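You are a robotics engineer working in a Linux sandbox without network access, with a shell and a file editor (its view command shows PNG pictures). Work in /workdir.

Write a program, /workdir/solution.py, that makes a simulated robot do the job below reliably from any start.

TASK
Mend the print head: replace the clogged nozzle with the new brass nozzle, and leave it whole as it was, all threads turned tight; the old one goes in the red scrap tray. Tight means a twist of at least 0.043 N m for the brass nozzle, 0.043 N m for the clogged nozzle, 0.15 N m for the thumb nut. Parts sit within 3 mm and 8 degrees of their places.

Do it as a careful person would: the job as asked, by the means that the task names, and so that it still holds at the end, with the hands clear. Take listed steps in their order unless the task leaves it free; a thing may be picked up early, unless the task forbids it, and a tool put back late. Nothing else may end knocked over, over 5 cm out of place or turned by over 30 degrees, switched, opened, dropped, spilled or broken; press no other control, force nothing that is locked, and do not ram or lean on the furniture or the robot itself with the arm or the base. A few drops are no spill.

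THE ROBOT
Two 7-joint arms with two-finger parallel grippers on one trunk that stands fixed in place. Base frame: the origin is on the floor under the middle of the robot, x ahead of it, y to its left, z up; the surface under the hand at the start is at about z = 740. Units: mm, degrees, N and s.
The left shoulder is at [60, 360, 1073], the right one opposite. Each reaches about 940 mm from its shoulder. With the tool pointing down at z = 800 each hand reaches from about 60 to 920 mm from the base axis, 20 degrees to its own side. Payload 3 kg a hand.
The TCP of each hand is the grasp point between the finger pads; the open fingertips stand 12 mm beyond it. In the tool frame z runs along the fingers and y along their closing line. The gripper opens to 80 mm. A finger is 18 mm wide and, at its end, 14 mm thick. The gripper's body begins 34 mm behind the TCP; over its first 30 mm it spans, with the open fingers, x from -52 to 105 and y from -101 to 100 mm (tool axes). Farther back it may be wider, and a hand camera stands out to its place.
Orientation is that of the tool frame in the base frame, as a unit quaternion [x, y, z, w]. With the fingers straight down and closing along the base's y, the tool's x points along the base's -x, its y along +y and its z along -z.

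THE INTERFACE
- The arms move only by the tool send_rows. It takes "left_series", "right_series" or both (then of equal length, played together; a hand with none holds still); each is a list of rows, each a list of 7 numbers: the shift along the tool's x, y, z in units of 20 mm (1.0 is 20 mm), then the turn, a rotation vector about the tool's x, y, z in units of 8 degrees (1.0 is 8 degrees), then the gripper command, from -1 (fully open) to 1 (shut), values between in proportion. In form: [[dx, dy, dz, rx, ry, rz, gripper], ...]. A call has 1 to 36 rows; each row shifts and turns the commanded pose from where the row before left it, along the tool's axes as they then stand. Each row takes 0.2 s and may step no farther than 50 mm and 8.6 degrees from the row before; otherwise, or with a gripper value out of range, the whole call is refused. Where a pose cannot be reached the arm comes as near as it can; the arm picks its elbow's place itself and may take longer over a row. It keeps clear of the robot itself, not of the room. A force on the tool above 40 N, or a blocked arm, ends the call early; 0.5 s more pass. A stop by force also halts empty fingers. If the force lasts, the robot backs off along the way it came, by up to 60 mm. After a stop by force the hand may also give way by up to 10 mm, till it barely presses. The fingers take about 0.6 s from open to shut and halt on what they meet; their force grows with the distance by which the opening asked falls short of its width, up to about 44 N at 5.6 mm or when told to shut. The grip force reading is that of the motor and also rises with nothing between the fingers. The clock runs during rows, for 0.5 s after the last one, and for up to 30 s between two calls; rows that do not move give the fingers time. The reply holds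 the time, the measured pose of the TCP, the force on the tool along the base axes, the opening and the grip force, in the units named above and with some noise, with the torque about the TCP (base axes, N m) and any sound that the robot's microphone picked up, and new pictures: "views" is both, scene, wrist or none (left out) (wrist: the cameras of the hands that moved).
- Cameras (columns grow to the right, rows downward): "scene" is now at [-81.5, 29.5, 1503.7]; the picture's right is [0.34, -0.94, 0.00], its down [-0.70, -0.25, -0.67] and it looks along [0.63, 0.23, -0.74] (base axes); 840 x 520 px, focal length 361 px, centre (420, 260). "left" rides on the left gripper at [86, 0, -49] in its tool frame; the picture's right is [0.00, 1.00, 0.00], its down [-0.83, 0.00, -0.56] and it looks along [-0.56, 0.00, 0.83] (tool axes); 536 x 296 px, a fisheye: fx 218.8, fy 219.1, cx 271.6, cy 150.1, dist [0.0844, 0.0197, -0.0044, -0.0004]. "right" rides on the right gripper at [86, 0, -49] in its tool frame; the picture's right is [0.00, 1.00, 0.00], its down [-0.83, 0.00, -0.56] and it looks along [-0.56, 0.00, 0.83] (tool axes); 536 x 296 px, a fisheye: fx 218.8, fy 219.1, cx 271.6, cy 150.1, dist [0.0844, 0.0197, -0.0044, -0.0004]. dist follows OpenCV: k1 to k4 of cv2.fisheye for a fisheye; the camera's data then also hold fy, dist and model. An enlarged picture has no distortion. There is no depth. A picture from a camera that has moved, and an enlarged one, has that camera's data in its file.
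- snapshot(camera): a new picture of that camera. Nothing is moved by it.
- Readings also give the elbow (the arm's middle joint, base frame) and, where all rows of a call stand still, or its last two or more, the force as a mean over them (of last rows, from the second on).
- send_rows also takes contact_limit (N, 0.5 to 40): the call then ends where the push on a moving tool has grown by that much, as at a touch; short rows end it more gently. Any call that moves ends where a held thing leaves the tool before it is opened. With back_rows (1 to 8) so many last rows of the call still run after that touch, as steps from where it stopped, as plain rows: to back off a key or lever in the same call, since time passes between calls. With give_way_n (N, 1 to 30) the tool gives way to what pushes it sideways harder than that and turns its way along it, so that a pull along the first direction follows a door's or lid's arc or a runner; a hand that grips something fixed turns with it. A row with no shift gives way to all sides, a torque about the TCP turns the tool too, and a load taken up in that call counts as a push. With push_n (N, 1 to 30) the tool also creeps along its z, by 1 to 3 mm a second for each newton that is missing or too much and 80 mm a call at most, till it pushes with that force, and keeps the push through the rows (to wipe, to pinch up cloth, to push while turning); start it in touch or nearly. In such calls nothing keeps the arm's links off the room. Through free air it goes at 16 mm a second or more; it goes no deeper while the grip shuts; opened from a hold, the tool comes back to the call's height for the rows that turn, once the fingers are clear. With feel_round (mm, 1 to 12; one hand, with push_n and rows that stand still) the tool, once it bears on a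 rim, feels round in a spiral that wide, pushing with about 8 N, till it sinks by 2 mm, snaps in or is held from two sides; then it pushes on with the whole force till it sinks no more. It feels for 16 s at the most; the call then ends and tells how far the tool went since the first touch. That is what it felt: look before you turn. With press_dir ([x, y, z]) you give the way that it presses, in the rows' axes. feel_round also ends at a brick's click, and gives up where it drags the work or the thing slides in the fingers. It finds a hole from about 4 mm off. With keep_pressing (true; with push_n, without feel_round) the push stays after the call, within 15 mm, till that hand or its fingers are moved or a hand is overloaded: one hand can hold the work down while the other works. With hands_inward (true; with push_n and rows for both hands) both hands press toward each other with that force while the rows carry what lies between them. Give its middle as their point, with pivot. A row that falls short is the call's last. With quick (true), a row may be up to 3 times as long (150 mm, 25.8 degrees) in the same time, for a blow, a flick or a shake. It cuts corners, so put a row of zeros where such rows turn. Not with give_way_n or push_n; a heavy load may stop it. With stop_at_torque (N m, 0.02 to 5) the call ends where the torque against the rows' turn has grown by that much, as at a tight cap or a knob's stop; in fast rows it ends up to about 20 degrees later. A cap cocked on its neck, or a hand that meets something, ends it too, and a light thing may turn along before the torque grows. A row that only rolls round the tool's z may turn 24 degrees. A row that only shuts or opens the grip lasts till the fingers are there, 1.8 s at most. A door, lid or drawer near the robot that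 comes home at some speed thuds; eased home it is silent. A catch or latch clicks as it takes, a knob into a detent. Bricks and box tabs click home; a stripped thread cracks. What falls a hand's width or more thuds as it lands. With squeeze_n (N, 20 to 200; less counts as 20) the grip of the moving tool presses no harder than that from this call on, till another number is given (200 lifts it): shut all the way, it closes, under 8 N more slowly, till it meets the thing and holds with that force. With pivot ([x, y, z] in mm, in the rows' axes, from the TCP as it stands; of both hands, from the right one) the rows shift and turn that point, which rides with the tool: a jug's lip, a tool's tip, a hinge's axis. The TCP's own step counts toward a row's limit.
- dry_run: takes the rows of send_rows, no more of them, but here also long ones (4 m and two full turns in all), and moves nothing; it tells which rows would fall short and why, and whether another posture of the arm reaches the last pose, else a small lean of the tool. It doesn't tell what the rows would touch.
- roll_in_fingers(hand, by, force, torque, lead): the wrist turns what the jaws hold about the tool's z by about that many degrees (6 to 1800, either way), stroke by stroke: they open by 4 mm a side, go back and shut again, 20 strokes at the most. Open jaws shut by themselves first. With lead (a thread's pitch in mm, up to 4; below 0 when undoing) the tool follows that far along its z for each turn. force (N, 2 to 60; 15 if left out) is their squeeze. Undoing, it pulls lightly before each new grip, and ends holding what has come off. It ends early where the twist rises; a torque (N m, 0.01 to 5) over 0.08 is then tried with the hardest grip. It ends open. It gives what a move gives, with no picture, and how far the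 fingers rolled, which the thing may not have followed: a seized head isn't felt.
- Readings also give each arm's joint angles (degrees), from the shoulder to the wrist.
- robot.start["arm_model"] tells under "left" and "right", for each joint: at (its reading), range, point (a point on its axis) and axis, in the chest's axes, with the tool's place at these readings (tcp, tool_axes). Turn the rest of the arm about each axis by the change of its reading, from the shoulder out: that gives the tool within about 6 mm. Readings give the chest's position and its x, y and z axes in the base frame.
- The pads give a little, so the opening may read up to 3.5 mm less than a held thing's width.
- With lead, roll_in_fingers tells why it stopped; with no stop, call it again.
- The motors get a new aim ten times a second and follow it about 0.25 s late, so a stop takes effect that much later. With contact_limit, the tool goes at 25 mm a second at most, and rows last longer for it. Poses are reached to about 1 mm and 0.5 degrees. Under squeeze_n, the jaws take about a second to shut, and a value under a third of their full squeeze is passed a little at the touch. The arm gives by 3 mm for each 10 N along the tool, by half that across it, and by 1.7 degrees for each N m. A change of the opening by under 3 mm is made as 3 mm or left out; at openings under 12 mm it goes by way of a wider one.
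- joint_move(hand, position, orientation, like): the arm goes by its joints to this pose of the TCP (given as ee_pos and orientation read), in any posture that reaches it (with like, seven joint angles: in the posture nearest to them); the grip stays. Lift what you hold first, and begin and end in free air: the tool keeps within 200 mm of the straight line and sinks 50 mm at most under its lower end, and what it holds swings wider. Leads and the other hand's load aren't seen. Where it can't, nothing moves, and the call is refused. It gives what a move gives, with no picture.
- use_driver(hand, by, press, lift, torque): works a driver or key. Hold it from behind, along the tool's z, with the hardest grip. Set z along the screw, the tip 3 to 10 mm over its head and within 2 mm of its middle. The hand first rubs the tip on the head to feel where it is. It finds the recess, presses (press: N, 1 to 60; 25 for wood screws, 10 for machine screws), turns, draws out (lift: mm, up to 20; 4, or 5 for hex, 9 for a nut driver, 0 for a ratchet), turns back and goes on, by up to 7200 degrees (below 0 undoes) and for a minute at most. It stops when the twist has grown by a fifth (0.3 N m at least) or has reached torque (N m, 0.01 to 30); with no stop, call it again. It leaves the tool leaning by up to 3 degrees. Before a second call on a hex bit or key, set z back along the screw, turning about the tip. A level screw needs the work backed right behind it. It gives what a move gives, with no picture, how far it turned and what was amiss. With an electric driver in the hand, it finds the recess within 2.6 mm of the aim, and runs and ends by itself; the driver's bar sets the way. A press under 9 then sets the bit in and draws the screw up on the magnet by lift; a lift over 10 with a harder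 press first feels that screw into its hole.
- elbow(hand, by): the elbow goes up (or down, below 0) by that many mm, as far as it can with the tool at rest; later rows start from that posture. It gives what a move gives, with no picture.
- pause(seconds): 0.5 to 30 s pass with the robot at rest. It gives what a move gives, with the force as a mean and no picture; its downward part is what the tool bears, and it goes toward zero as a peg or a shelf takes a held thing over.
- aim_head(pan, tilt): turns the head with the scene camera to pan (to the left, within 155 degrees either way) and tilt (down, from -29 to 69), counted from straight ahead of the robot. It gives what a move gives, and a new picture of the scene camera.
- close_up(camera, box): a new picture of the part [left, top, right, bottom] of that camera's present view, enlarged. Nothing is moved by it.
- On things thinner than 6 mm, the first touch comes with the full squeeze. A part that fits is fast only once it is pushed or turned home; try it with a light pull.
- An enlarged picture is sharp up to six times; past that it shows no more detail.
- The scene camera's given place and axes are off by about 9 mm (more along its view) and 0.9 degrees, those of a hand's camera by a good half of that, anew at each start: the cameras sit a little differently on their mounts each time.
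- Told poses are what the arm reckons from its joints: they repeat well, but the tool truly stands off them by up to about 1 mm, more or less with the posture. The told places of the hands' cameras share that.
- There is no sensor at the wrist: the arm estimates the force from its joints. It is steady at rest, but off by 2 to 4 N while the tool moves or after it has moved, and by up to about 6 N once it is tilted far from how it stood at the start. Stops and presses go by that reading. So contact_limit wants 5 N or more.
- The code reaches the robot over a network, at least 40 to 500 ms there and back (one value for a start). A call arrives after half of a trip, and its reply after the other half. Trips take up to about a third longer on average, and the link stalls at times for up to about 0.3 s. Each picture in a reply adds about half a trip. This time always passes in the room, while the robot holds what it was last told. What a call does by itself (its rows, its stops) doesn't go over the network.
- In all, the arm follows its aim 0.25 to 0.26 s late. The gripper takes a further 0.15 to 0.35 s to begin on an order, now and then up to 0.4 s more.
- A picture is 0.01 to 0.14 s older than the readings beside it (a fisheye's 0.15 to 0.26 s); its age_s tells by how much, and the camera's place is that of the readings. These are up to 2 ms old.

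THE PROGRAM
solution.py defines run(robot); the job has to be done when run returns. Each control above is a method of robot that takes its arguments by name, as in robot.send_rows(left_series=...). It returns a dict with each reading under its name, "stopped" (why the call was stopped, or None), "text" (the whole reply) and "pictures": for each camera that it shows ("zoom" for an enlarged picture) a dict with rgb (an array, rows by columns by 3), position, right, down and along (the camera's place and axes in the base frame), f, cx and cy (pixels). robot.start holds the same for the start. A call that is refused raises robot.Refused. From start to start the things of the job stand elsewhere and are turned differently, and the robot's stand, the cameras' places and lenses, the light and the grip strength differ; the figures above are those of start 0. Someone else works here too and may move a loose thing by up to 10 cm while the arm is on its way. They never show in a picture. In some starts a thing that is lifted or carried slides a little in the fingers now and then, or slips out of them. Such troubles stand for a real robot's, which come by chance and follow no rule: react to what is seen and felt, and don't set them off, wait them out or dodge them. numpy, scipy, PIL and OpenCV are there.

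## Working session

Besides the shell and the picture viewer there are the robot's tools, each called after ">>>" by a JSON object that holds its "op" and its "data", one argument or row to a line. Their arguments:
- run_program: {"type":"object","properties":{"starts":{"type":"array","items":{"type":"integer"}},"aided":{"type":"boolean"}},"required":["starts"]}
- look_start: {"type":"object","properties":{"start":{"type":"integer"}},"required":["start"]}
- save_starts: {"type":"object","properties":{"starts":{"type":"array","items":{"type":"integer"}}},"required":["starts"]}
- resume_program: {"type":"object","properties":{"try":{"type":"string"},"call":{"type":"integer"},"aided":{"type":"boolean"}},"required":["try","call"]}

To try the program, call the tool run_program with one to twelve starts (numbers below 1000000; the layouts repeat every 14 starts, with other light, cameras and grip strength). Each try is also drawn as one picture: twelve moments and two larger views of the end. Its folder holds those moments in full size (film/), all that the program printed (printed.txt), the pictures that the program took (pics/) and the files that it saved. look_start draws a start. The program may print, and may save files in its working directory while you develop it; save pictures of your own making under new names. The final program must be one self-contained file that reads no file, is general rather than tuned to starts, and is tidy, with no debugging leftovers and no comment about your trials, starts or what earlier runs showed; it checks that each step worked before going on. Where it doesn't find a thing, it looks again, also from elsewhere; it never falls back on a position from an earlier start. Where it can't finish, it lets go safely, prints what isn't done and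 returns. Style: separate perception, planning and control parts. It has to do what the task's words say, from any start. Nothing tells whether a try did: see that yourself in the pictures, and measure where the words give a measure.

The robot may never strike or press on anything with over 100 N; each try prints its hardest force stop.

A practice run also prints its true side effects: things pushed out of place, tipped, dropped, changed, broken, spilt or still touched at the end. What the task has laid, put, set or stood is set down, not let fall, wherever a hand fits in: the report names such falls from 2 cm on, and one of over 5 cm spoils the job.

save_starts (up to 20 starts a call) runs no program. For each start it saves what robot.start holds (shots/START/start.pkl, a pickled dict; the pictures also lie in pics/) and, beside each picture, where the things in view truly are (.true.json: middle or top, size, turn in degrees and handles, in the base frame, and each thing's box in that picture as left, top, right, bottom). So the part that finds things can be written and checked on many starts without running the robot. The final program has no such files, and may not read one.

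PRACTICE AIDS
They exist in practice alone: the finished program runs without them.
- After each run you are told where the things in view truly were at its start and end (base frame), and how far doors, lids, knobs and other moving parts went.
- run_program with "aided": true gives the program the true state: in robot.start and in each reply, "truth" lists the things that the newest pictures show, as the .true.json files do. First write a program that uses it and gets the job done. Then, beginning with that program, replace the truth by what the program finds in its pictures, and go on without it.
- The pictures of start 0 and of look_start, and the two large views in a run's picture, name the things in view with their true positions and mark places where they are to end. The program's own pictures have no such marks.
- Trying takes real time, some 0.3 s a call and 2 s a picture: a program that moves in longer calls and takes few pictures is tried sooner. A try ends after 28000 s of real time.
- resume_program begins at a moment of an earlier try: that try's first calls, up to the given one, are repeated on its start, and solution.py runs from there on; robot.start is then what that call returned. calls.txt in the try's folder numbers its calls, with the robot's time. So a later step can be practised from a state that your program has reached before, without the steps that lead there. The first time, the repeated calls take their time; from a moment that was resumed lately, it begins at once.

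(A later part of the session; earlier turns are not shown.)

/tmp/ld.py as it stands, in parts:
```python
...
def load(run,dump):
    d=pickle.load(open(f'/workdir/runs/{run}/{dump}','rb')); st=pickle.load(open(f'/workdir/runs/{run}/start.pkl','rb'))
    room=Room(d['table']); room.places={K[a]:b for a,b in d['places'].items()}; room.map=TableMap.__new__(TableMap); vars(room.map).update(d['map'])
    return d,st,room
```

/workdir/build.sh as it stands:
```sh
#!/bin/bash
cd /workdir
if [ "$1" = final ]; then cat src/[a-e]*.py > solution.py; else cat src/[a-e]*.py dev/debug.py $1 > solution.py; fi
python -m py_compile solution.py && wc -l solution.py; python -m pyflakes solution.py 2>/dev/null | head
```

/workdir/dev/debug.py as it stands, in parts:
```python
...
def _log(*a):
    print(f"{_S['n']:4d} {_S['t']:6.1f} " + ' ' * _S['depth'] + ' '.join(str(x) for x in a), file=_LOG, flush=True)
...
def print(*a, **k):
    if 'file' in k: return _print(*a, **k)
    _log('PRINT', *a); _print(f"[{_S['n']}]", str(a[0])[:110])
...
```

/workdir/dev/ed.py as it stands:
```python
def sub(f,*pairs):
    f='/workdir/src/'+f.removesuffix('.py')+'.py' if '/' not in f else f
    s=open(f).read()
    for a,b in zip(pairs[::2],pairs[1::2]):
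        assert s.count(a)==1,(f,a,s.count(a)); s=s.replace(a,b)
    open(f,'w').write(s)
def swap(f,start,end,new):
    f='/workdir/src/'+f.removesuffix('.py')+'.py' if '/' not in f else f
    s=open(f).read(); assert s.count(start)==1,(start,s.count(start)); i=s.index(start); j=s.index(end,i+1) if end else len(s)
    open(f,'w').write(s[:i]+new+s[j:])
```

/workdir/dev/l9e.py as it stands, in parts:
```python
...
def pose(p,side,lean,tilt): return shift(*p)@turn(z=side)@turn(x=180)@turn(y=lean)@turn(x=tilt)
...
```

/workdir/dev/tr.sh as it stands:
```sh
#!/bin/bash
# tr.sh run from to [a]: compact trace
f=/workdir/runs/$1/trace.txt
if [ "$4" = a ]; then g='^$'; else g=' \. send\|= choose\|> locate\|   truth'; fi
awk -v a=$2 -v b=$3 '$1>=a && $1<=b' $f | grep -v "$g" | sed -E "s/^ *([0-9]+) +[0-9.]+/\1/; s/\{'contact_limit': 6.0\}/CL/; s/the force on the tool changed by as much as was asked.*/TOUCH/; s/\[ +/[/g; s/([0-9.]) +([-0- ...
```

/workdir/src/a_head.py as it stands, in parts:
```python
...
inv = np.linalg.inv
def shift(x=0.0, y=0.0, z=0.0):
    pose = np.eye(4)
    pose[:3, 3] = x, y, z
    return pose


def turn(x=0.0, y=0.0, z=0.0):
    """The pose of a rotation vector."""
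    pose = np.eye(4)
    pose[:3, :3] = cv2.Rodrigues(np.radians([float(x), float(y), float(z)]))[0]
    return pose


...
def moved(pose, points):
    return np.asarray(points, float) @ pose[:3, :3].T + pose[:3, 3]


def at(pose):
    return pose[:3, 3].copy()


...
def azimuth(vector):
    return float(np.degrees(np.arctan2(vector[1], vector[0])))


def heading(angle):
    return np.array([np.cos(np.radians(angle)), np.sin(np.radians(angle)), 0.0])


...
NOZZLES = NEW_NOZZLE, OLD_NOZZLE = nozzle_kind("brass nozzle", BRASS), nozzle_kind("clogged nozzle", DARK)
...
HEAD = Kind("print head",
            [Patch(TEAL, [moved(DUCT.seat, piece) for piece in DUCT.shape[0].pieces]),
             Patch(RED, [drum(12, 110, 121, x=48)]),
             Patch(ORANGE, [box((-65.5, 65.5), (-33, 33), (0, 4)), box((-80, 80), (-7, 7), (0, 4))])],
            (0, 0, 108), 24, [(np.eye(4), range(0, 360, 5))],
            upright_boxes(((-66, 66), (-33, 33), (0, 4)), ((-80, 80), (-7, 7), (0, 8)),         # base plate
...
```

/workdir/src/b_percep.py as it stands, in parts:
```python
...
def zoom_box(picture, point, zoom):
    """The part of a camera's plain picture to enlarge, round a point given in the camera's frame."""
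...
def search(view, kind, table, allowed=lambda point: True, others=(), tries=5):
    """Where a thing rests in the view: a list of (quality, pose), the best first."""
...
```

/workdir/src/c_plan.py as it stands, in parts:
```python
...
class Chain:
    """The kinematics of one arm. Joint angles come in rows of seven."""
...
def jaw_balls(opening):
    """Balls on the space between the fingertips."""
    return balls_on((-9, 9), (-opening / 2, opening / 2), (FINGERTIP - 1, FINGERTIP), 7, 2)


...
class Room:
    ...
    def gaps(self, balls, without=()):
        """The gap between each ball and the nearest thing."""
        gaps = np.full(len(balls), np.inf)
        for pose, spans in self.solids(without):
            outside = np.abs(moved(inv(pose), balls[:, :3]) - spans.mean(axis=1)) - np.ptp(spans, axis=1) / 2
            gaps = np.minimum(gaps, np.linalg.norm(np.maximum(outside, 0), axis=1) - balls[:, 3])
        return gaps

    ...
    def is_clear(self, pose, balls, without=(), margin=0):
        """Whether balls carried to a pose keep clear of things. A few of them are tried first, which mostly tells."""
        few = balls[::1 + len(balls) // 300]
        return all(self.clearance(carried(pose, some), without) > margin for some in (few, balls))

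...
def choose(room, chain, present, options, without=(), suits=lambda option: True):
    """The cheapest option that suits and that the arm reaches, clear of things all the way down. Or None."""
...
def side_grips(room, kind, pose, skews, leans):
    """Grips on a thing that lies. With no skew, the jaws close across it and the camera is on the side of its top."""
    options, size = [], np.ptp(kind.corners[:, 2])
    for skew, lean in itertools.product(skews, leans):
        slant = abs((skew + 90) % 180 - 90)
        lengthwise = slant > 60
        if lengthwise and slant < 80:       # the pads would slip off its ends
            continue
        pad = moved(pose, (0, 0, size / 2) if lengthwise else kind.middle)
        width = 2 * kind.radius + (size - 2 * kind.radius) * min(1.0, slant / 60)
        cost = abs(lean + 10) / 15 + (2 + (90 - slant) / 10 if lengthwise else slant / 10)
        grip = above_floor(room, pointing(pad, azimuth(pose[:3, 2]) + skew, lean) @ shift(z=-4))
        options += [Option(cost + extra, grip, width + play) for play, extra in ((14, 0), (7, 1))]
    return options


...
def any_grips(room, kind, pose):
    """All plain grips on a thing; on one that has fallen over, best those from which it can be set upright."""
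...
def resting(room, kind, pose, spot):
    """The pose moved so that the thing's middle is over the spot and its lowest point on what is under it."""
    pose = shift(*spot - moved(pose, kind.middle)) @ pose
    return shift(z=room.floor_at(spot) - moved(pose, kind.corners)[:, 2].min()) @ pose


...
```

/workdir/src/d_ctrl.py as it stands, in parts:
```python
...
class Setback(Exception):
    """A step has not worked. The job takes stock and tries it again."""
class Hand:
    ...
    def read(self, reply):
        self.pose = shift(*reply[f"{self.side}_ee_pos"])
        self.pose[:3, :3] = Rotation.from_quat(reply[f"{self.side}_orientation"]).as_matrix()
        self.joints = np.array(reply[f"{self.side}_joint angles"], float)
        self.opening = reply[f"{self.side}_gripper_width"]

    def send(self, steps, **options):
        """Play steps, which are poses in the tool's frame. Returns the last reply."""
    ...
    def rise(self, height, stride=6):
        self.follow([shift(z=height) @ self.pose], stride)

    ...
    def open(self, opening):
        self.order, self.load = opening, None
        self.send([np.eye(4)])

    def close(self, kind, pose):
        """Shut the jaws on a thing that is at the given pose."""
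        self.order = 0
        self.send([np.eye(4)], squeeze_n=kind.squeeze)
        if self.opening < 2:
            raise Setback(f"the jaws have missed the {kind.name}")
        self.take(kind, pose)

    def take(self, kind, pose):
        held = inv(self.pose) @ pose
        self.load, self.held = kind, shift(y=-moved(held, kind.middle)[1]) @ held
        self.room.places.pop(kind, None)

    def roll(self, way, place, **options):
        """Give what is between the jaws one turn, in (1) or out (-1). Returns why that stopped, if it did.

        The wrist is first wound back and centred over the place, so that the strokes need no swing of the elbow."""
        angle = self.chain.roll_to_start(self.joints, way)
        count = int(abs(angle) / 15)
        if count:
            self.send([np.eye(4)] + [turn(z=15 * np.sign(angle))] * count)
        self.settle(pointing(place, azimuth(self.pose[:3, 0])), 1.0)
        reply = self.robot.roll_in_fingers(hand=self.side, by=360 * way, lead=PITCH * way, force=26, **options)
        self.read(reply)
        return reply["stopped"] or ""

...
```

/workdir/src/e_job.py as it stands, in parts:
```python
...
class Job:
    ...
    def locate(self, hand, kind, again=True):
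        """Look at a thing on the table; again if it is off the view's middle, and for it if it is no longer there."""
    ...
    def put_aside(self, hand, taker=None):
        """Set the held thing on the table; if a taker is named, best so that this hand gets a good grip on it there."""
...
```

```bash
cd /workdir && python - <<'E'
import glob,re,os
rows=[]
for f in sorted(glob.glob('runs/*/trace.txt')):
    L=open(f).read().split('\n')
    cur=None
    for i,l in enumerate(L):
        m=re.search(r'> pick (\w+) (\w+) (\S+)',l)
        if m: cur=m.groups()
        if 'squeeze_n' in l and cur and ' . send' in l:
            # is it directly after descend
            prev=' '.join(L[max(0,i-2):i])
            if '= descend' not in prev: continue
            w=float(re.search(r' w ([\d.]+) F',l).group(1)); lean=re.search(r' l(-?\d+) w',l).group(1)
            o=re.search(r' w(\d+) q',prev)
            out='?'
            for l2 in L[i:i+400]:
                if 'slipped' in l2 or 'missed' in l2: out='SLIP' if 'slipped' in l2 else 'MISS'; break
                if '= set_down' in l2 or '= seat' in l2: out='ok'; break
            rows.append((f.split('/')[1],cur[1],cur[2],w,lean,o and o.group(1),'F40' if '40 N' in l else '',out,l.split()[0]))
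import collections
c=collections.Counter((r[1],r[2][:9],'long' if r[3]>20 and r[1] in('brass','clogged') else '',r[7]) for r in rows)
for k in sorted(c): print(k,c[k])
print()
for r in rows:
    if r[1] in('brass','clogged') and (r[2] in('any_grips','tight_grips') or r[7]!='ok'): print(r)
E
```

```text
('brass', '.', '', 'ok') 81
('brass', 'any_grips', '', 'MISS') 1
('brass', 'any_grips', '', 'ok') 71
('brass', 'any_grips', 'long', 'SLIP') 1
('brass', 'any_grips', 'long', 'ok') 19
('brass', 'mounting_', '', 'ok') 53
('brass', 'tight_gri', '', 'MISS') 2
('brass', 'tight_gri', '', 'ok') 7
('brass', 'tight_gri', 'long', 'ok') 7
('clogged', 'any_grips', '', 'ok') 14
('duct', '.', '', 'SLIP') 1
('duct', '.', '', 'ok') 84
('duct', 'any_grips', '', 'ok') 3
('duct', 'mounting_', '', 'ok') 76
('nut', '.', '', 'MISS') 1
('nut', '.', '', 'SLIP') 1
('nut', '.', '', 'ok') 80
('nut', 'any_grips', '', '?') 1
('nut', 'mounting_', '', 'MISS') 1
('nut', 'mounting_', '', 'ok') 50
('sock', '.', '', 'ok') 80
('sock', 'any_grips', '', '?') 3
('sock', 'any_grips', '', 'SLIP') 1
('sock', 'any_grips', '', 'ok') 3
('sock', 'mounting_', '', 'ok') 51

('026_start42', 'brass', 'any_grips', 11.5, '-10', '27', '', 'ok', '206')
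('026_start42', 'clogged', 'any_grips', 11.5, '-0', '27', '', 'ok', '473')
('026_start43', 'brass', 'any_grips', 11.5, '0', '29', '', 'ok', '224')
('026_start43', 'clogged', 'any_grips', 12.0, '-10', '27', '', 'ok', '570')
('026_start44', 'brass', 'any_grips', 11.8, '-0', '31', '', 'ok', '215')
('026_start44', 'clogged', 'any_grips', 12.0, '-10', '27', '', 'ok', '509')
('026_start46', 'clogged', 'any_grips', 11.8, '-0', '27', '', 'ok', '223')
('026_start46', 'brass', 'any_grips', 11.6, '-10', '27', '', 'ok', '243')
('026_start46', 'clogged', 'any_grips', 11.7, '30', '27', '', 'ok', '520')
('026_start47', 'clogged', 'any_grips', 11.5, '-10', '27', '', 'ok', '460')
('026_start48', 'clogged', 'any_grips', 11.8, '0', '35', 'F40', 'ok', '478')
('026_start49', 'brass', 'any_grips', 11.5, '-20', '33', '', 'ok', '215')
('026_start49', 'clogged', 'any_grips', 11.5, '-10', '27', '', 'ok', '484')
('031_start9', 'brass', 'tight_grips', 11.6, '-0', '80', '', 'ok', '40')
('032_start51', 'brass', 'tight_grips', 11.8, '6', '80', '', 'ok', '237')
('032_start52', 'brass', 'any_grips', 36.0, '-10', '51', '', 'ok', '213')
('032_start53', 'brass', 'any_grips', 11.4, '20', '27', '', 'ok', '210')
('032_start54', 'brass', 'any_grips', 11.6, '40', '33', '', 'ok', '228')
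('032_start54', 'brass', 'tight_grips', 27.4, '-0', '80', '', 'ok', '277')
('032_start59', 'brass', 'any_grips', 35.6, '-20', '51', '', 'ok', '191')
('033_start54', 'brass', 'tight_grips', 27.4, '-0', '80', '', 'ok', '29')
('033_start54', 'brass', 'tight_grips', 27.4, '0', '80', '', 'ok', '74')
('033_start54', 'brass', 'tight_grips', 27.7, '0', '80', '', 'ok', '124')
('033_start54', 'brass', 'tight_grips', 28.1, '0', '80', '', 'ok', '331')
('033_start54', 'brass', 'tight_grips', 27.4, '-0', '80', '', 'ok', '381')
('034_start54', 'brass', 'any_grips', 11.6, '0', '27', '', 'ok', '43')
('035_start57', 'brass', 'any_grips', 11.5, '0', '29', '', 'ok', '210')
('035_start58', 'brass', 'any_grips', 11.6, '-0', '27', '', 'ok', '221')
('035_start60', 'clogged', 'any_grips', 11.6, '-0', '27', '', 'ok', '227')
('035_start60', 'brass', 'any_grips', 11.6, '-10', '27', '', 'ok', '257')
('035_start63', 'brass', 'any_grips', 11.6, '-20', '31', '', 'ok', '222')
('035_start65', 'brass', 'tight_grips', 11.9, '4', '80', '', 'ok', '228')
('035_start68', 'brass', 'any_grips', 11.5, '40', '33', '', 'ok', '230')
('036_start56', 'brass', 'any_grips', 11.6, '-10', '31', '', 'ok', '233')
('036_start56', 'brass', 'any_grips', 11.6, '0', '27', '', 'ok', '253')
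('036_start57', 'brass', 'any_grips', 11.5, '0', '27', '', 'ok', '194')
('036_start63', 'brass', 'any_grips', 11.6, '-20', '31', '', 'ok', '201')
('037_start70', 'brass', 'any_grips', 11.7, '-10', '27', '', 'ok', '199')
('037_start71', 'brass', 'any_grips', 11.5, '-0', '29', '', 'ok', '202')
('037_start73', 'brass', 'any_grips', 35.6, '-20', '51', '', 'ok', '205')
('037_start74', 'clogged', 'any_grips', 11.8, '-0', '27', '', 'ok', '218')
('037_start74', 'brass', 'any_grips', 11.6, '-10', '27', '', 'ok', '239')
('037_start74', 'brass', 'any_grips', 11.6, '-10', '27', '', 'ok', '269')
('037_start77', 'brass', 'any_grips', 11.6, '-20', '31', '', 'ok', '198')
('037_start79', 'brass', 'any_grips', 3.3, '30', '51', '', 'ok', '247')
('037_start80', 'brass', 'any_grips', 35.9, '-10', '51', '', 'ok', '195')
('037_start81', 'brass', 'any_grips', 11.5, '20', '27', '', 'ok', '208')
('037_start81', 'brass', 'any_grips', 35.8, '-10', '51', '', 'ok', '236')
('038_start82', 'brass', 'any_grips', 11.6, '40', '33', '', 'ok', '214')
('038_start84', 'brass', 'any_grips', 11.8, '-10', '27', '', 'ok', '261')
('038_start85', 'brass', 'any_grips', 11.5, '0', '29', '', 'ok', '191')
('038_start86', 'brass', 'any_grips', 11.4, '-0', '27', '', 'ok', '202')
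('038_start87', 'brass', 'any_grips', 35.7, '-20', '51', '', 'ok', '214')
('038_start88', 'brass', 'any_grips', 35.8, '-20', '51', '', 'ok', '236')
('038_start91', 'brass', 'any_grips', 11.5, '-20', '31', '', 'ok', '199')
('038_start93', 'brass', 'tight_grips', 11.5, '4', '80', '', 'ok', '248')
('039_start101', 'brass', 'any_grips', 35.6, '-20', '51', '', 'ok', '203')
('039_start102', 'brass', 'any_grips', 11.5, '-10', '27', '', 'ok', '220')
('039_start82', 'brass', 'any_grips', 11.6, '40', '33', '', 'ok', '203')
('039_start89', 'brass', 'any_grips', 11.5, '-10', '27', '', 'ok', '206')
('039_start94', 'brass', 'any_grips', 35.7, '-10', '51', '', 'ok', '192')
('039_start95', 'brass', 'any_grips', 11.6, '20', '27', '', 'ok', '207')
('039_start96', 'brass', 'any_grips', 11.4, '40', '33', '', 'ok', '217')
('039_start98', 'brass', 'any_grips', 11.5, '-10', '27', '', 'ok', '181')
('039_start99', 'brass', 'any_grips', 11.8, '0', '27', '', 'ok', '206')
('040_start105', 'brass', 'any_grips', 11.5, '-20', '31', '', 'ok', '214')
('040_start107', 'brass', 'tight_grips', 11.5, '7', '80', '', 'ok', '239')
('040_start108', 'brass', 'any_grips', 35.7, '-10', '51', '', 'ok', '184')
('040_start109', 'brass', 'any_grips', 11.5, '20', '27', '', 'ok', '214')
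('040_start110', 'brass', 'any_grips', 14.1, '40', '45', '', 'ok', '220')
('040_start112', 'brass', 'any_grips', 11.6, '-10', '27', '', 'ok', '180')
('040_start113', 'brass', 'any_grips', 11.4, '-10', '31', '', 'ok', '190')
('040_start115', 'brass', 'any_grips', 11.8, '-10', '27', '', 'ok', '225')
('042_start109', 'brass', 'any_grips', 11.5, '20', '27', '', 'ok', '221')
('042_start110', 'brass', 'any_grips', 11.7, '40', '33', '', 'ok', '205')
('042_start116', 'clogged', 'any_grips', 11.8, '-10', '27', '', 'ok', '190')
('042_start116', 'brass', 'any_grips', 11.8, '0', '29', '', 'ok', '220')
('042_start119', 'brass', 'any_grips', 11.6, '-20', '31', '', 'ok', '195')
('042_start120', 'brass', 'any_grips', 11.5, '30', '20', '', 'ok', '216')
('042_start121', 'brass', 'any_grips', 0.0, '30', '51', '', 'MISS', '251')
('042_start122', 'brass', 'any_grips', 35.8, '-10', '51', '', 'ok', '178')
('042_start123', 'brass', 'any_grips', 11.4, '20', '27', '', 'ok', '211')
('043_start121', 'brass', 'tight_grips', 11.9, '4', '80', '', 'ok', '245')
('043_start126', 'brass', 'any_grips', 11.5, '-10', '27', '', 'ok', '198')
('043_start127', 'clogged', 'any_grips', 11.6, '-0', '27', '', 'ok', '200')
('043_start127', 'brass', 'tight_grips', 34.9, '40', '80', '', 'ok', '258')
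('043_start129', 'brass', 'any_grips', 35.7, '-20', '51', '', 'ok', '180')
('043_start130', 'clogged', 'any_grips', 11.7, '-10', '27', '', 'ok', '201')
('043_start130', 'brass', 'any_grips', 11.6, '-10', '27', '', 'ok', '221')
('043_start135', 'brass', 'tight_grips', 11.8, '6', '80', '', 'ok', '226')
('043_start136', 'brass', 'any_grips', 35.7, '-10', '51', '', 'ok', '196')
('043_start137', 'brass', 'any_grips', 11.4, '20', '27', '', 'ok', '193')
('043_start138', 'brass', 'tight_grips', 0.0, '40', '80', '', 'MISS', '241')
('046_start138', 'brass', 'tight_grips', 0.0, '40', '80', '', 'MISS', '12')
('047_start138', 'brass', 'any_grips', 14.0, '40', '37', '', 'ok', '11')
('048_start110', 'brass', 'any_grips', 11.4, '40', '33', '', 'ok', '226')
('048_start138', 'brass', 'any_grips', 11.9, '40', '33', '', 'ok', '218')
('048_start141', 'brass', 'any_grips', 11.8, '0', '29', '', 'ok', '195')
('048_start142', 'brass', 'any_grips', 11.6, '-0', '27', '', 'ok', '199')
('048_start144', 'brass', 'any_grips', 11.5, '-10', '27', '', 'ok', '198')
('048_start149', 'brass', 'any_grips', 35.1, '40', '51', '', 'ok', '248')
('048_start150', 'brass', 'any_grips', 35.6, '-10', '51', '', 'ok', '182')
('048_start152', 'brass', 'any_grips', 11.2, '40', '33', '', 'ok', '235')
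('052_start151', 'brass', 'any_grips', 11.5, '20', '27', '', 'ok', '178')
('052_start154', 'brass', 'any_grips', 11.5, '-10', '27', '', 'ok', '184')
('052_start155', 'brass', 'any_grips', 11.8, '-0', '29', '', 'ok', '196')
('052_start158', 'brass', 'any_grips', 11.7, '-10', '27', '', 'ok', '211')
('052_start161', 'brass', 'any_grips', 11.6, '-10', '27', '', 'ok', '206')
('052_start163', 'brass', 'any_grips', 13.9, '45', '49', '', 'ok', '221')
('052_start165', 'brass', 'any_grips', 11.5, '20', '27', '', 'ok', '185')
('052_start166', 'brass', 'any_grips', 11.2, '40', '33', '', 'ok', '233')
('052_start166', 'brass', 'any_grips', 35.7, '45', '51', '', 'ok', '262')
('054_start168', 'brass', 'any_grips', 11.8, '-10', '27', '', 'ok', '192')
('054_start169', 'brass', 'any_grips', 11.5, '-10', '27', '', 'ok', '179')
('054_start170', 'brass', 'any_grips', 11.5, '-0', '27', '', 'ok', '201')
('054_start171', 'brass', 'any_grips', 35.9, '-20', '51', '', 'ok', '191')
('054_start172', 'brass', 'any_grips', 11.4, '-10', '27', '', 'ok', '199')
('054_start177', 'brass', 'any_grips', 35.3, '-20', '51', '', 'ok', '240')
('054_start178', 'brass', 'any_grips', 35.9, '-10', '51', '', 'ok', '173')
('054_start211', 'clogged', 'any_grips', 11.6, '-0', '27', '', 'ok', '216')
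('054_start211', 'brass', 'any_grips', 11.6, '-10', '27', '', 'ok', '251')
('056_start219', 'brass', 'any_grips', 35.7, '40', '44', 'F40', 'SLIP', '237')
```

```bash
cd /workdir && cat src/a_head.py | sed -n 1,400p | grep -n -A12 -E "^NEW_NOZZLE|^OLD_NOZZLE|^def nozzle|^class Kind|^PAD|^SOCK|^HEAD =" | cut -c1-140 | head -150; grep -n -A45 "^class Kind" src/b_percep.py | head -80
```

```text
137:class Kind:
138-    """A thing's look, and how it rests on the table. Its z axis points up when it is in use."""
139-    name: str
140-    shape: list                 # patches, those in front first; the first one's colour is what catches the eye
141-    middle: tuple               # the middle of that colour, and where the jaws take the thing
142-    radius: float               # about the radius of that colour, and half of what the jaws take
143-    rests: list                 # (pose at the table's origin, the yaws that look different)
144-    solids: list = None         # boxes (pose, xs, ys, zs) to keep clear of; the bounding box if left out
145-    spins: tuple = (0,)         # the turns about its axis that look different and do not matter
146-    seat: np.ndarray = None     # its pose on the print head
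147-    grip: float = 0.0           # the TCP's height in its frame, for a grip from above
148-    squeeze: float = 200.0      # N
149-    entry: float = 0.0          # how far above its seat it is clear of what it sits on
--
177:def nozzle_kind(name, colour):
178-    head = [drum(6.4, 20.1, 28.9), np.vstack([drum(3.05, 28.9, 32.7), disc(0.7, 37)])]
179-    return Kind(name, [Patch(colour, head), Patch(STEEL, [drum(2.2, 0, 20.1)])], (0, 0, 24.5), 6.5,
180-                [(lying(6.5, 24.5), ANY_YAW)], seat=shift(z=80), grip=35.3, entry=20, thread=6, torque=0.06)
181-
182-
183-NOZZLES = NEW_NOZZLE, OLD_NOZZLE = nozzle_kind("brass nozzle", BRASS), nozzle_kind("clogged nozzle", DARK)
184-NUT = Kind("thumb nut",
185-           [Patch(RED, [drum(11.4, 6.8, 17.1), drum(7.1, 0, 6.8),
186-                        *(drum(4.27, 6.8, 17.1, *8.36 * heading(a)[:2])[::2] for a in range(0, 360, 45))]),
187-            Patch(Colour((-0.5, 1, -0.5)), [disc(4.7, 17.1)], 1), Patch(DARK, [disc(2.75, 17.1)], 1),
188-            Patch(DARK, [disc(2.75, 0)], -1)],
189-           (0, 0, 11.7), 12.7,
--
193:SOCK = Kind("silicone sock",
194-            [Patch(BLUE, [np.vstack([drum(11, 0, 22.8), disc(10.4, 23.4)])]),
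195-             Patch(DARK, [disc(4.0, 23.4)], 1), Patch(DARK, [disc(7.7, 0.8)], -1)],
196-            (0, 0, 11.7), 11, [(np.eye(4), ONE_YAW), (overturned(23.4), ONE_YAW), (lying(11, 11.7), ANY_YAW)],
197-            seat=shift(z=88.4), grip=21.6, squeeze=20, entry=29)
198-DUCT = Kind("fan duct",
199-            [Patch(TEAL, [np.vstack([drum(24.75, 0, 15.9), disc(24.25, 16.5)]),
200-                          drum(9.5, 0, 14.25, x=-42), box((-42, 0), (-8.2, 8.2), (0, 13.4)),
201-                          drum(9.9, 0, 5.7, x=48), box((0, 48), (-7.5, 7.5), (0, 5.7))]),
202-             Patch(HOLE, [disc(7.8, 16.5)], 1), Patch(DARK, [disc(3.2, 14.25, x=-42)], 1),
203-             Patch(HOLE, [disc(12, 0)], -1)],
204-            (0, 0, 8), 25, [(np.eye(4), ANY_YAW), (overturned(16.5), ANY_YAW)],
205-            upright_boxes(((-24, 24), (-24, 24), (0, 16.5)), ((-52, 0), (-10, 10), (0, 14.3)),
--
224:HEAD = Kind("print head",
225-            [Patch(TEAL, [moved(DUCT.seat, piece) for piece in DUCT.shape[0].pieces]),
226-             Patch(RED, [drum(12, 110, 121, x=48)]),
227-             Patch(ORANGE, [box((-65.5, 65.5), (-33, 33), (0, 4)), box((-80, 80), (-7, 7), (0, 4))])],
228-            (0, 0, 108), 24, [(np.eye(4), range(0, 360, 5))],
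229-            upright_boxes(((-66, 66), (-33, 33), (0, 4)), ((-80, 80), (-7, 7), (0, 8)),         # base plate
230-                          ((-52, 52), (-29, 29), (0, 17)), ((-57, 57), (-21, 21), (0, 48)),     # cradle, body
231-                          ((-12, 12), (-12, 12), (48, 89)), ((-7, 7), (-7, 7), (88, 100)),      # hot end
232-                          ((-16, 16), (0, 26), (46, 78)),                                       # fan
233-                          ((-63, -21), (-8, 8), (48, 82)), ((-57, -27), (-8, 8), (82, 98)),     # blower
234-                          ((-45, -39), (-3, 3), (98, 106)),                                     # pin
235-                          ((40, 56), (-8, 8), (48, 98)), ((45, 51), (-3, 3), (98, 114))))       # post, stud
236-
--
239:PAD_PROFILE = np.array([(9.4, 0, -5.7), (9.4, 0, 8.6), (5.5, 0, 11.5), (-5.5, 0, 11.5), (-9, 0, 8.6), (-9, 0, -5.7)])
240-
241-
242-def pad_pieces(opening):
243-    """The two black finger pads, in the tool's frame."""
244-    return [np.vstack([PAD_PROFILE + np.outer(side * (opening / 2 + np.array(ys)), (0, 1, 0))
245-                       for ys in ([0.2], [8.9] * 5 + [8])]) for side in (-1, 1)]
246-
247-
248-def hand_pieces(opening):
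249-    """All that the hand's camera sees of its own hand, in the tool's frame."""
250-    fingers = [np.vstack([box((-11, 11), side * (opening / 2 + np.array(ys)), (z,)) for ys, z in levels])
251-               for side in (-1, 1) for levels in ((((8, 15), 9), ((8, 15), -6)), (((8, 18), -6), ((8, 28), -34)))]
```

```bash
cd /workdir && cat > /tmp/code.txt <<'E'
h = [x for x in job.hands if x.side == "right"][0]; left = [x for x in job.hands if x.side == "left"][0]; job.busy = h; h.load = None; h.order = 44
    def snap(tag):
        r = robot.close_up(camera="right", box=zoom_box(h.lens, moved(inv(h.pose @ h.camera), at(h.pose)), 3)); _log("T", tag, [(t["centre"], moved(inv(h.pose), t["centre"]), t["yaw"], t["tilt"]) for t in r["truth"] if "brass" in t["name"]])
    P = shift(760.4, -21.4, 747.5) @ turn(z=9) @ turn(y=90)
    snap("before"); h.order = 0; h.send([np.eye(4)], squeeze_n=SQ); h.take(NEW_NOZZLE, P); snap("closed"); h.rise(32); snap("risen")
    for i in range(3):
        robot.pause(seconds=3); snap("waited")
    job.put_aside(h, left); job.locate(h, NEW_NOZZLE)
E
python dev/mkres.py 056_start219 dump_239_setback.pkl "$(sed 's/SQ/20/' /tmp/code.txt)" && ./build.sh dev/res.py
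```

```text
1985 solution.py
```

>>> {"op": "resume_program", "data": {
  "try": "056_start219",
  "call": 236,
  "aided": true
}}

```text
start 219: the program ran to its end; ended at 678 s after 20 calls; force stops 0; side effects: none; picture: runs/057_start219/film.png
truly, at the start (base frame, mm): fan duct middle [730.0, 53.0, 846.0], turned -90.0 degrees; brass nozzle middle [780.0, 12.0, 746.0], turned -47.0 degrees; thumb nut middle [730.0, 98.0, 852.0], turned -90.0 degrees; red scrap tray top [695.0, 276.0, 744.0], turned -83.0 degrees; red scrap tray middle [695.0, 276.0, 751.0], turned -83.0 degrees
truly, at the end (base frame, mm): fan duct middle [643.0, 168.0, 748.0], turned -60.0 degrees; brass nozzle middle [632.0, -50.0, 746.0], turned 61.0 degrees; silicone sock middle [630.0, 29.0, 752.0], turned -61.0 degrees; thumb nut middle [628.0, 109.0, 748.0], turned 75.0 degrees; clogged nozzle middle [693.0, 277.0, 751.0], turned 119.0 degrees; red scrap tray top [694.0, 276.0, 744.0], turned -83.0 degrees; red scrap tray middle [694.0, 276.0, 751.0], turned -83.0 degrees; leaflet middle [1041.0, 64.0, 873.0], turned -93.0 degrees
calls 20 time 677.7 cpu 10
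```

```bash
cd /workdir && W=200 dev/tr.sh 057_start219 0 30 a | grep -v choose; python - <<'E'
import cv2, numpy as np, glob
fs=sorted(glob.glob('runs/057_start219/pics/*_zoom.png'))
print(fs)
ims=[cv2.resize(cv2.imread(f),(480,330)) for f in [fs[i] for i in (0,1,2,-3,-2,-1)]]
cv2.imwrite('pics/s219.png',np.vstack([np.hstack(ims[i:i+3]) for i in (0,3)]))
E
```

```text
1 T before [([779.0, -20.0, 746.0], array([-4.4, -0.4,  9.4]), -83.0, 90)]
2 . send r 1 {'squeeze_n': 20} [780. -22.8 756.] s96 l40 w 36.1 F [1.1 -0.3 0.]
3 T closed [([780.0, -20.0, 747.0], array([-3.7,  0.3,  8.7]), -82.0, 90)]
4 . send r 6  [779.4 -22.2 787.4] s96 l40 w 36.1 F [1.1 1.2 -1.2]
5 T risen [([779.0, -19.0, 778.0], array([-3.6, -0.1,  9.3]), -83.0, 90)]
7 T waited [([779.0, -19.0, 778.0], array([-3.6, -0.1,  9.3]), -83.0, 90)]
9 T waited [([779.0, -19.0, 778.0], array([-3.6, -0.1,  9.3]), -83.0, 90)]
11 T waited [([779.0, -19.0, 778.0], array([-3.6, -0.1,  9.3]), -83.0, 90)]
11 > put_aside right left
11  > set_down right plan
12   . send r 35  [629.1 -52.1 788.3] s-120 l-0 w 36.1 F [-0.5 -0.8 0.8] [9 43 20 103 -23 38 -17]
13   . send r 2  [629. -52.5 788.2] s-120 l0 w 36.1 F [-0.2 -0.6 0.4]
14   = in_hand pic15 brass [-2.9 -24.5 8.7]z[4 100 4]y-180 -> ([-2.9 -24.5 8.7]z[4 100 4]y-180 False)
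14      truth [631.0, -50.0, 777.0] yaw 61.0 tilt 91 mine [635.2 -53.7 778.9] tilt 92.2 intool [-3.2 -0.5 11.2]
15   . send r 1  [629.9 -52.4 789.4] s-120 l0 w 36.1 F [-0.6 -0.8 -0.2]
16    . send r 8 CL [629.5 -51.7 760.1] s-120 l0 w 36.1 F [-0.3 -0.3 1.9]
17    . send r 4 CL [630. -52.1 757.8] s-120 l-0 w 36.1 F [-1.3 1. 5.3]
17   = lower right [629.6 -52.2 755.6]z[0 0 -100]y-120 4 -> 2.18
18   . send r 1  [630.1 -51.7 756.2] s-120 l-0 w 46.2 F [-0.4 0.3 2.1]
19   . send r 6  [629.6 -52.1 787.3] s-120 l-0 w 46.2 F [0.2 0. 0.2]
19  = set_down  -> True
19 > locate right brass
20  = search pic21 brass 741.02  -> ((0.59 [646.8 -60.4 747.5]z[-85 53 0]y143) (0.48 [648.6 -57.1 747.4]z[-90 43 0]y-24) (0.14 [607.3 -32. 747.5]z[78 -62 0]y147))
20     truth [632.0, -50.0, 746.0] yaw 61.0 tilt 90 mine [631.1 -50.6 747.5] tilt 90.0
20    located [646.8 -60.4 747.5]z[-85 53 0]y143 truth [632.0, -50.0, 746.0] 61.0 90
['runs/057_start219/pics/270_zoom.png', 'runs/057_start219/pics/272_zoom.png', 'runs/057_start219/pics/275_zoom.png', 'runs/057_start219/pics/277_zoom.png', 'runs/057_start219/pics/279_zoom.png', 'runs/057_start219/pics/281_zoom.png', 'runs/057_start219/pics/284_zoom.png', 'runs/057_start219/pics/291_zoom.png']
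```

View /workdir/pics/s219.png

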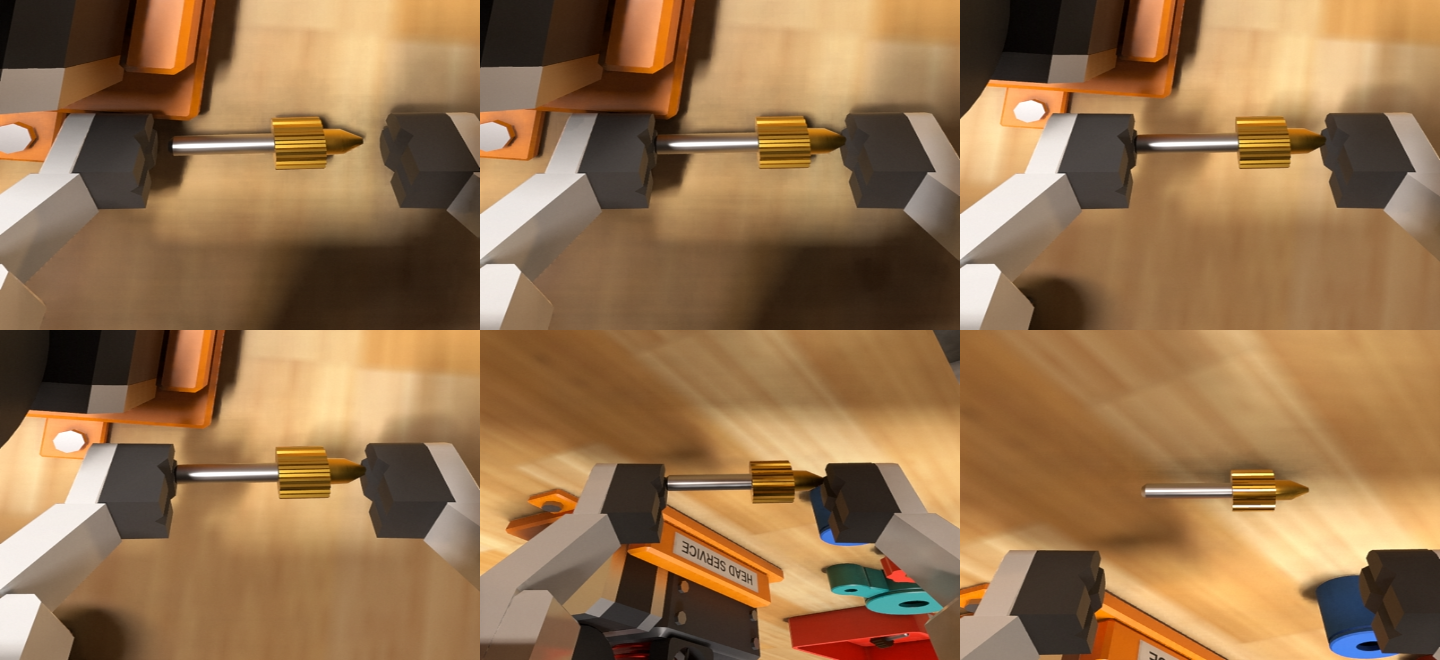

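```bash
cd /workdir && cat dev/ld.py; cat dev/ed.py; ls dev
```

```text
import types,sys,pickle,time
src=''.join(open(f'/workdir/src/{n}.py').read() for n in ('a_head','b_percep','c_plan','d_ctrl','e_job'))
m=types.ModuleType('m'); sys.modules['m']=m; exec(src,m.__dict__); globals().update({k:v for k,v in m.__dict__.items() if not k.startswith('__')})
K={k.name:k for k in (*PARTS,TRAY,HOLDER,LEAFLET,HEAD)}
def load(run,dump):
    d=pickle.load(open(f'/workdir/runs/{run}/{dump}','rb')); st=pickle.load(open(f'/workdir/runs/{run}/start.pkl','rb'))
    room=Room(d['table']); room.places={K[a]:b for a,b in d['places'].items()}; room.map=TableMap.__new__(TableMap); vars(room.map).update(d['map'])
    return d,st,room
def sub(f,*pairs):
    f='/workdir/src/'+f.removesuffix('.py')+'.py' if '/' not in f else f
    s=open(f).read()
    for a,b in zip(pairs[::2],pairs[1::2]):
        assert s.count(a)==1,(f,a,s.count(a)); s=s.replace(a,b)
    open(f,'w').write(s)
def swap(f,start,end,new):
    f='/workdir/src/'+f.removesuffix('.py')+'.py' if '/' not in f else f
    s=open(f).read(); assert s.count(start)==1,(start,s.count(start)); i=s.index(start); j=s.index(end,i+1) if end else len(s)
    open(f,'w').write(s[:i]+new+s[j:])
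FP.pkl
M.pkl
M2.pkl
base.py
cal1.py
cal2.py
cal3.py
cal4.py
cal5.py
debug.py
e1.py
e10.py
e2.py
e3.py
e4.py
e5.py
e6.py
e7.py
e8.py
e9.py
ed.py
ends.py
far.py
final_v1.py
final_v2.py
h1.py
h2.py
h3.py
h4.py
ih.py
ih2.py
ih3.py
kin0.py
l9.py
l9b.py
l9c.py
l9d.py
l9e.py
l9f.py
l9g.py
l9h.py
l9i.py
l9j.py
l9k.py
ld.py
lib.py
mc.py
mkres.py
mont.py
off.json
pads.py
pads2.py
pl.py
plan_test.py
pt2.py
pt3.py
r1.py
rd.py
reg.py
res.py
rolls.sh
show.py
st6.py
t.py
t1.py
t2.py
t3.py
tr.sh
v1.py
v10.py
v11.py
v12.py
v13.py
v14.py
v2.py
v3.py
v4.py
v5.py
v6.py
v7.py
v8.py
v9.py
x_torque.py
```

```bash
cd /workdir && cat > dev/lw.py <<'E'
exec(open('/workdir/dev/ld.py').read())
from multiprocessing import Pool
d,st,room=load('056_start219','dump_239_setback.pkl')
chains={s:Chain(st,s) for s in ('left','right')}
def desc(o,P):
    if o is None: return None
    side=azimuth(o.pose[:3,1])+90; lean=np.degrees(np.arctan2(o.pose[:3,2]@heading(side),-o.pose[2,2]))
    slant=abs((side-azimuth(P[:3,2])+90)%180-90)
    return (round(o.cost,1),round(slant),round(lean),round(o.opening))
def slant(o,P): return abs((azimuth(o.pose[:3,1])+90-azimuth(P[:3,2])+90)%180-90)
def case(a):
    x,y,yaw=a
    P=resting(room,NEW_NOZZLE,turn(z=yaw)@turn(y=90),np.array((x,y,0.)))
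    if room.gaps(np.c_[moved(P,NEW_NOZZLE.corners),np.zeros(len(NEW_NOZZLE.corners))],[NEW_NOZZLE]).min()<3: return None
    room.places[NEW_NOZZLE]=P; out=[]
    for s,c in chains.items():
        q=d['hands'][s]['joints']
        suits=lambda o: room.is_clear(o.pose,jaw_balls(o.opening),[NEW_NOZZLE])
        G=any_grips(room,NEW_NOZZLE,P)
        out+=[desc(choose(room,c,q,g,[NEW_NOZZLE],suits),P) for g in (G,[o for o in G if slant(o,P)<70])]
    return a,out
if __name__=='__main__':
    rng=np.random.default_rng(0); h=at(room.places[HEAD])
    A=[(779,-20,7)]+[(round(h[0]+rng.uniform(-110,90)),round(h[1]+rng.uniform(-220,-20)),round(rng.uniform(-180,180))) for _ in range(90)]
    R=[r for r in Pool(4).map(case,A) if r]
    print(len(R))
    for a,o in R:
        first=o[0] or o[2]
        if first is None or first[1]>70: print(a,o)
E
time python dev/lw.py; nproc
```

```text
62
(779, -20, 7) [None, None, None, None]
(623, -7, 149) [(np.float64(3.0), 90, -10, 51), (np.float64(6.6), 60, -10, 51), (np.float64(2.6), 90, -10, 51), (np.float64(6.8), 60, 0, 51)]
(807, -7, -179) [None, None, None, None]
(691, -56, -64) [(np.float64(3.1), 85, -10, 51), (np.float64(3.9), 10, 10, 31), (np.float64(1.2), 0, -20, 27), (np.float64(1.2), 0, -20, 27)]
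(805, 24, -175) [None, None, None, None]
(793, 26, 165) [None, None, None, None]
(780, 15, -84) [None, None, None, None]
(728, -81, 155) [None, None, (np.float64(4.0), 80, -20, 51), (np.float64(4.7), 35, -20, 41)]
(812, 15, 89) [None, None, None, None]
(792, -121, -129) [(np.float64(11.1), 85, 30, 51), None, (np.float64(0.2), 0, -10, 27), (np.float64(0.2), 0, -10, 27)]
(656, 23, 108) [(np.float64(3.0), 85, -10, 51), (np.float64(6.3), 55, -10, 49), (np.float64(2.8), 85, -10, 51), (np.float64(5.9), 45, -20, 45)]
(819, -14, -5) [None, None, (np.float64(8.2), 90, 50, 51), None]
2
real	1m4.408s
user	2m4.443s
sys	0m0.247s
```

```bash
cd /workdir && grep -n "\.take(" src/*.py; python - <<'E'
exec(open('dev/ed.py').read())
swap('d_ctrl','    def close(self, kind, pose):','    def roll(self','''    def close(self, kind, pose):
        """Shut the jaws on a thing that is at the given pose; gently on a nozzle's ends, or it would shoot out."""
        by_ends = kind in NOZZLES and abs(self.pose[:3, 1] @ pose[:3, 2]) > 0.9
        self.order = 0
        self.send([np.eye(4)], squeeze_n=20 if by_ends else kind.squeeze)
        if self.opening < 2:
            raise Setback(f"the jaws have missed the {kind.name}")
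        held, centre = inv(self.pose) @ pose, (0, 0, np.ptp(kind.corners[:, 2]) / 2) if by_ends else kind.middle
        self.load, self.held = kind, shift(y=-moved(held, centre)[1]) @ held
        self.room.places.pop(kind, None)

''')
sub('c_plan','''        cost = abs(lean + 10) / 15 + (2 + (90 - slant) / 10 if lengthwise else slant / 10)
''','''        cost = abs(lean + 10) / 15 + (2 + 2 * (kind in NOZZLES) + (90 - slant) / 10 if lengthwise else slant / 10)
''')
E
grep -n "\.take(\|def take(" src/*.py; awk 'length>120' src/*.py; ./build.sh
```

```text
src/d_ctrl.py:162:        self.take(kind, pose)
1965 solution.py
```

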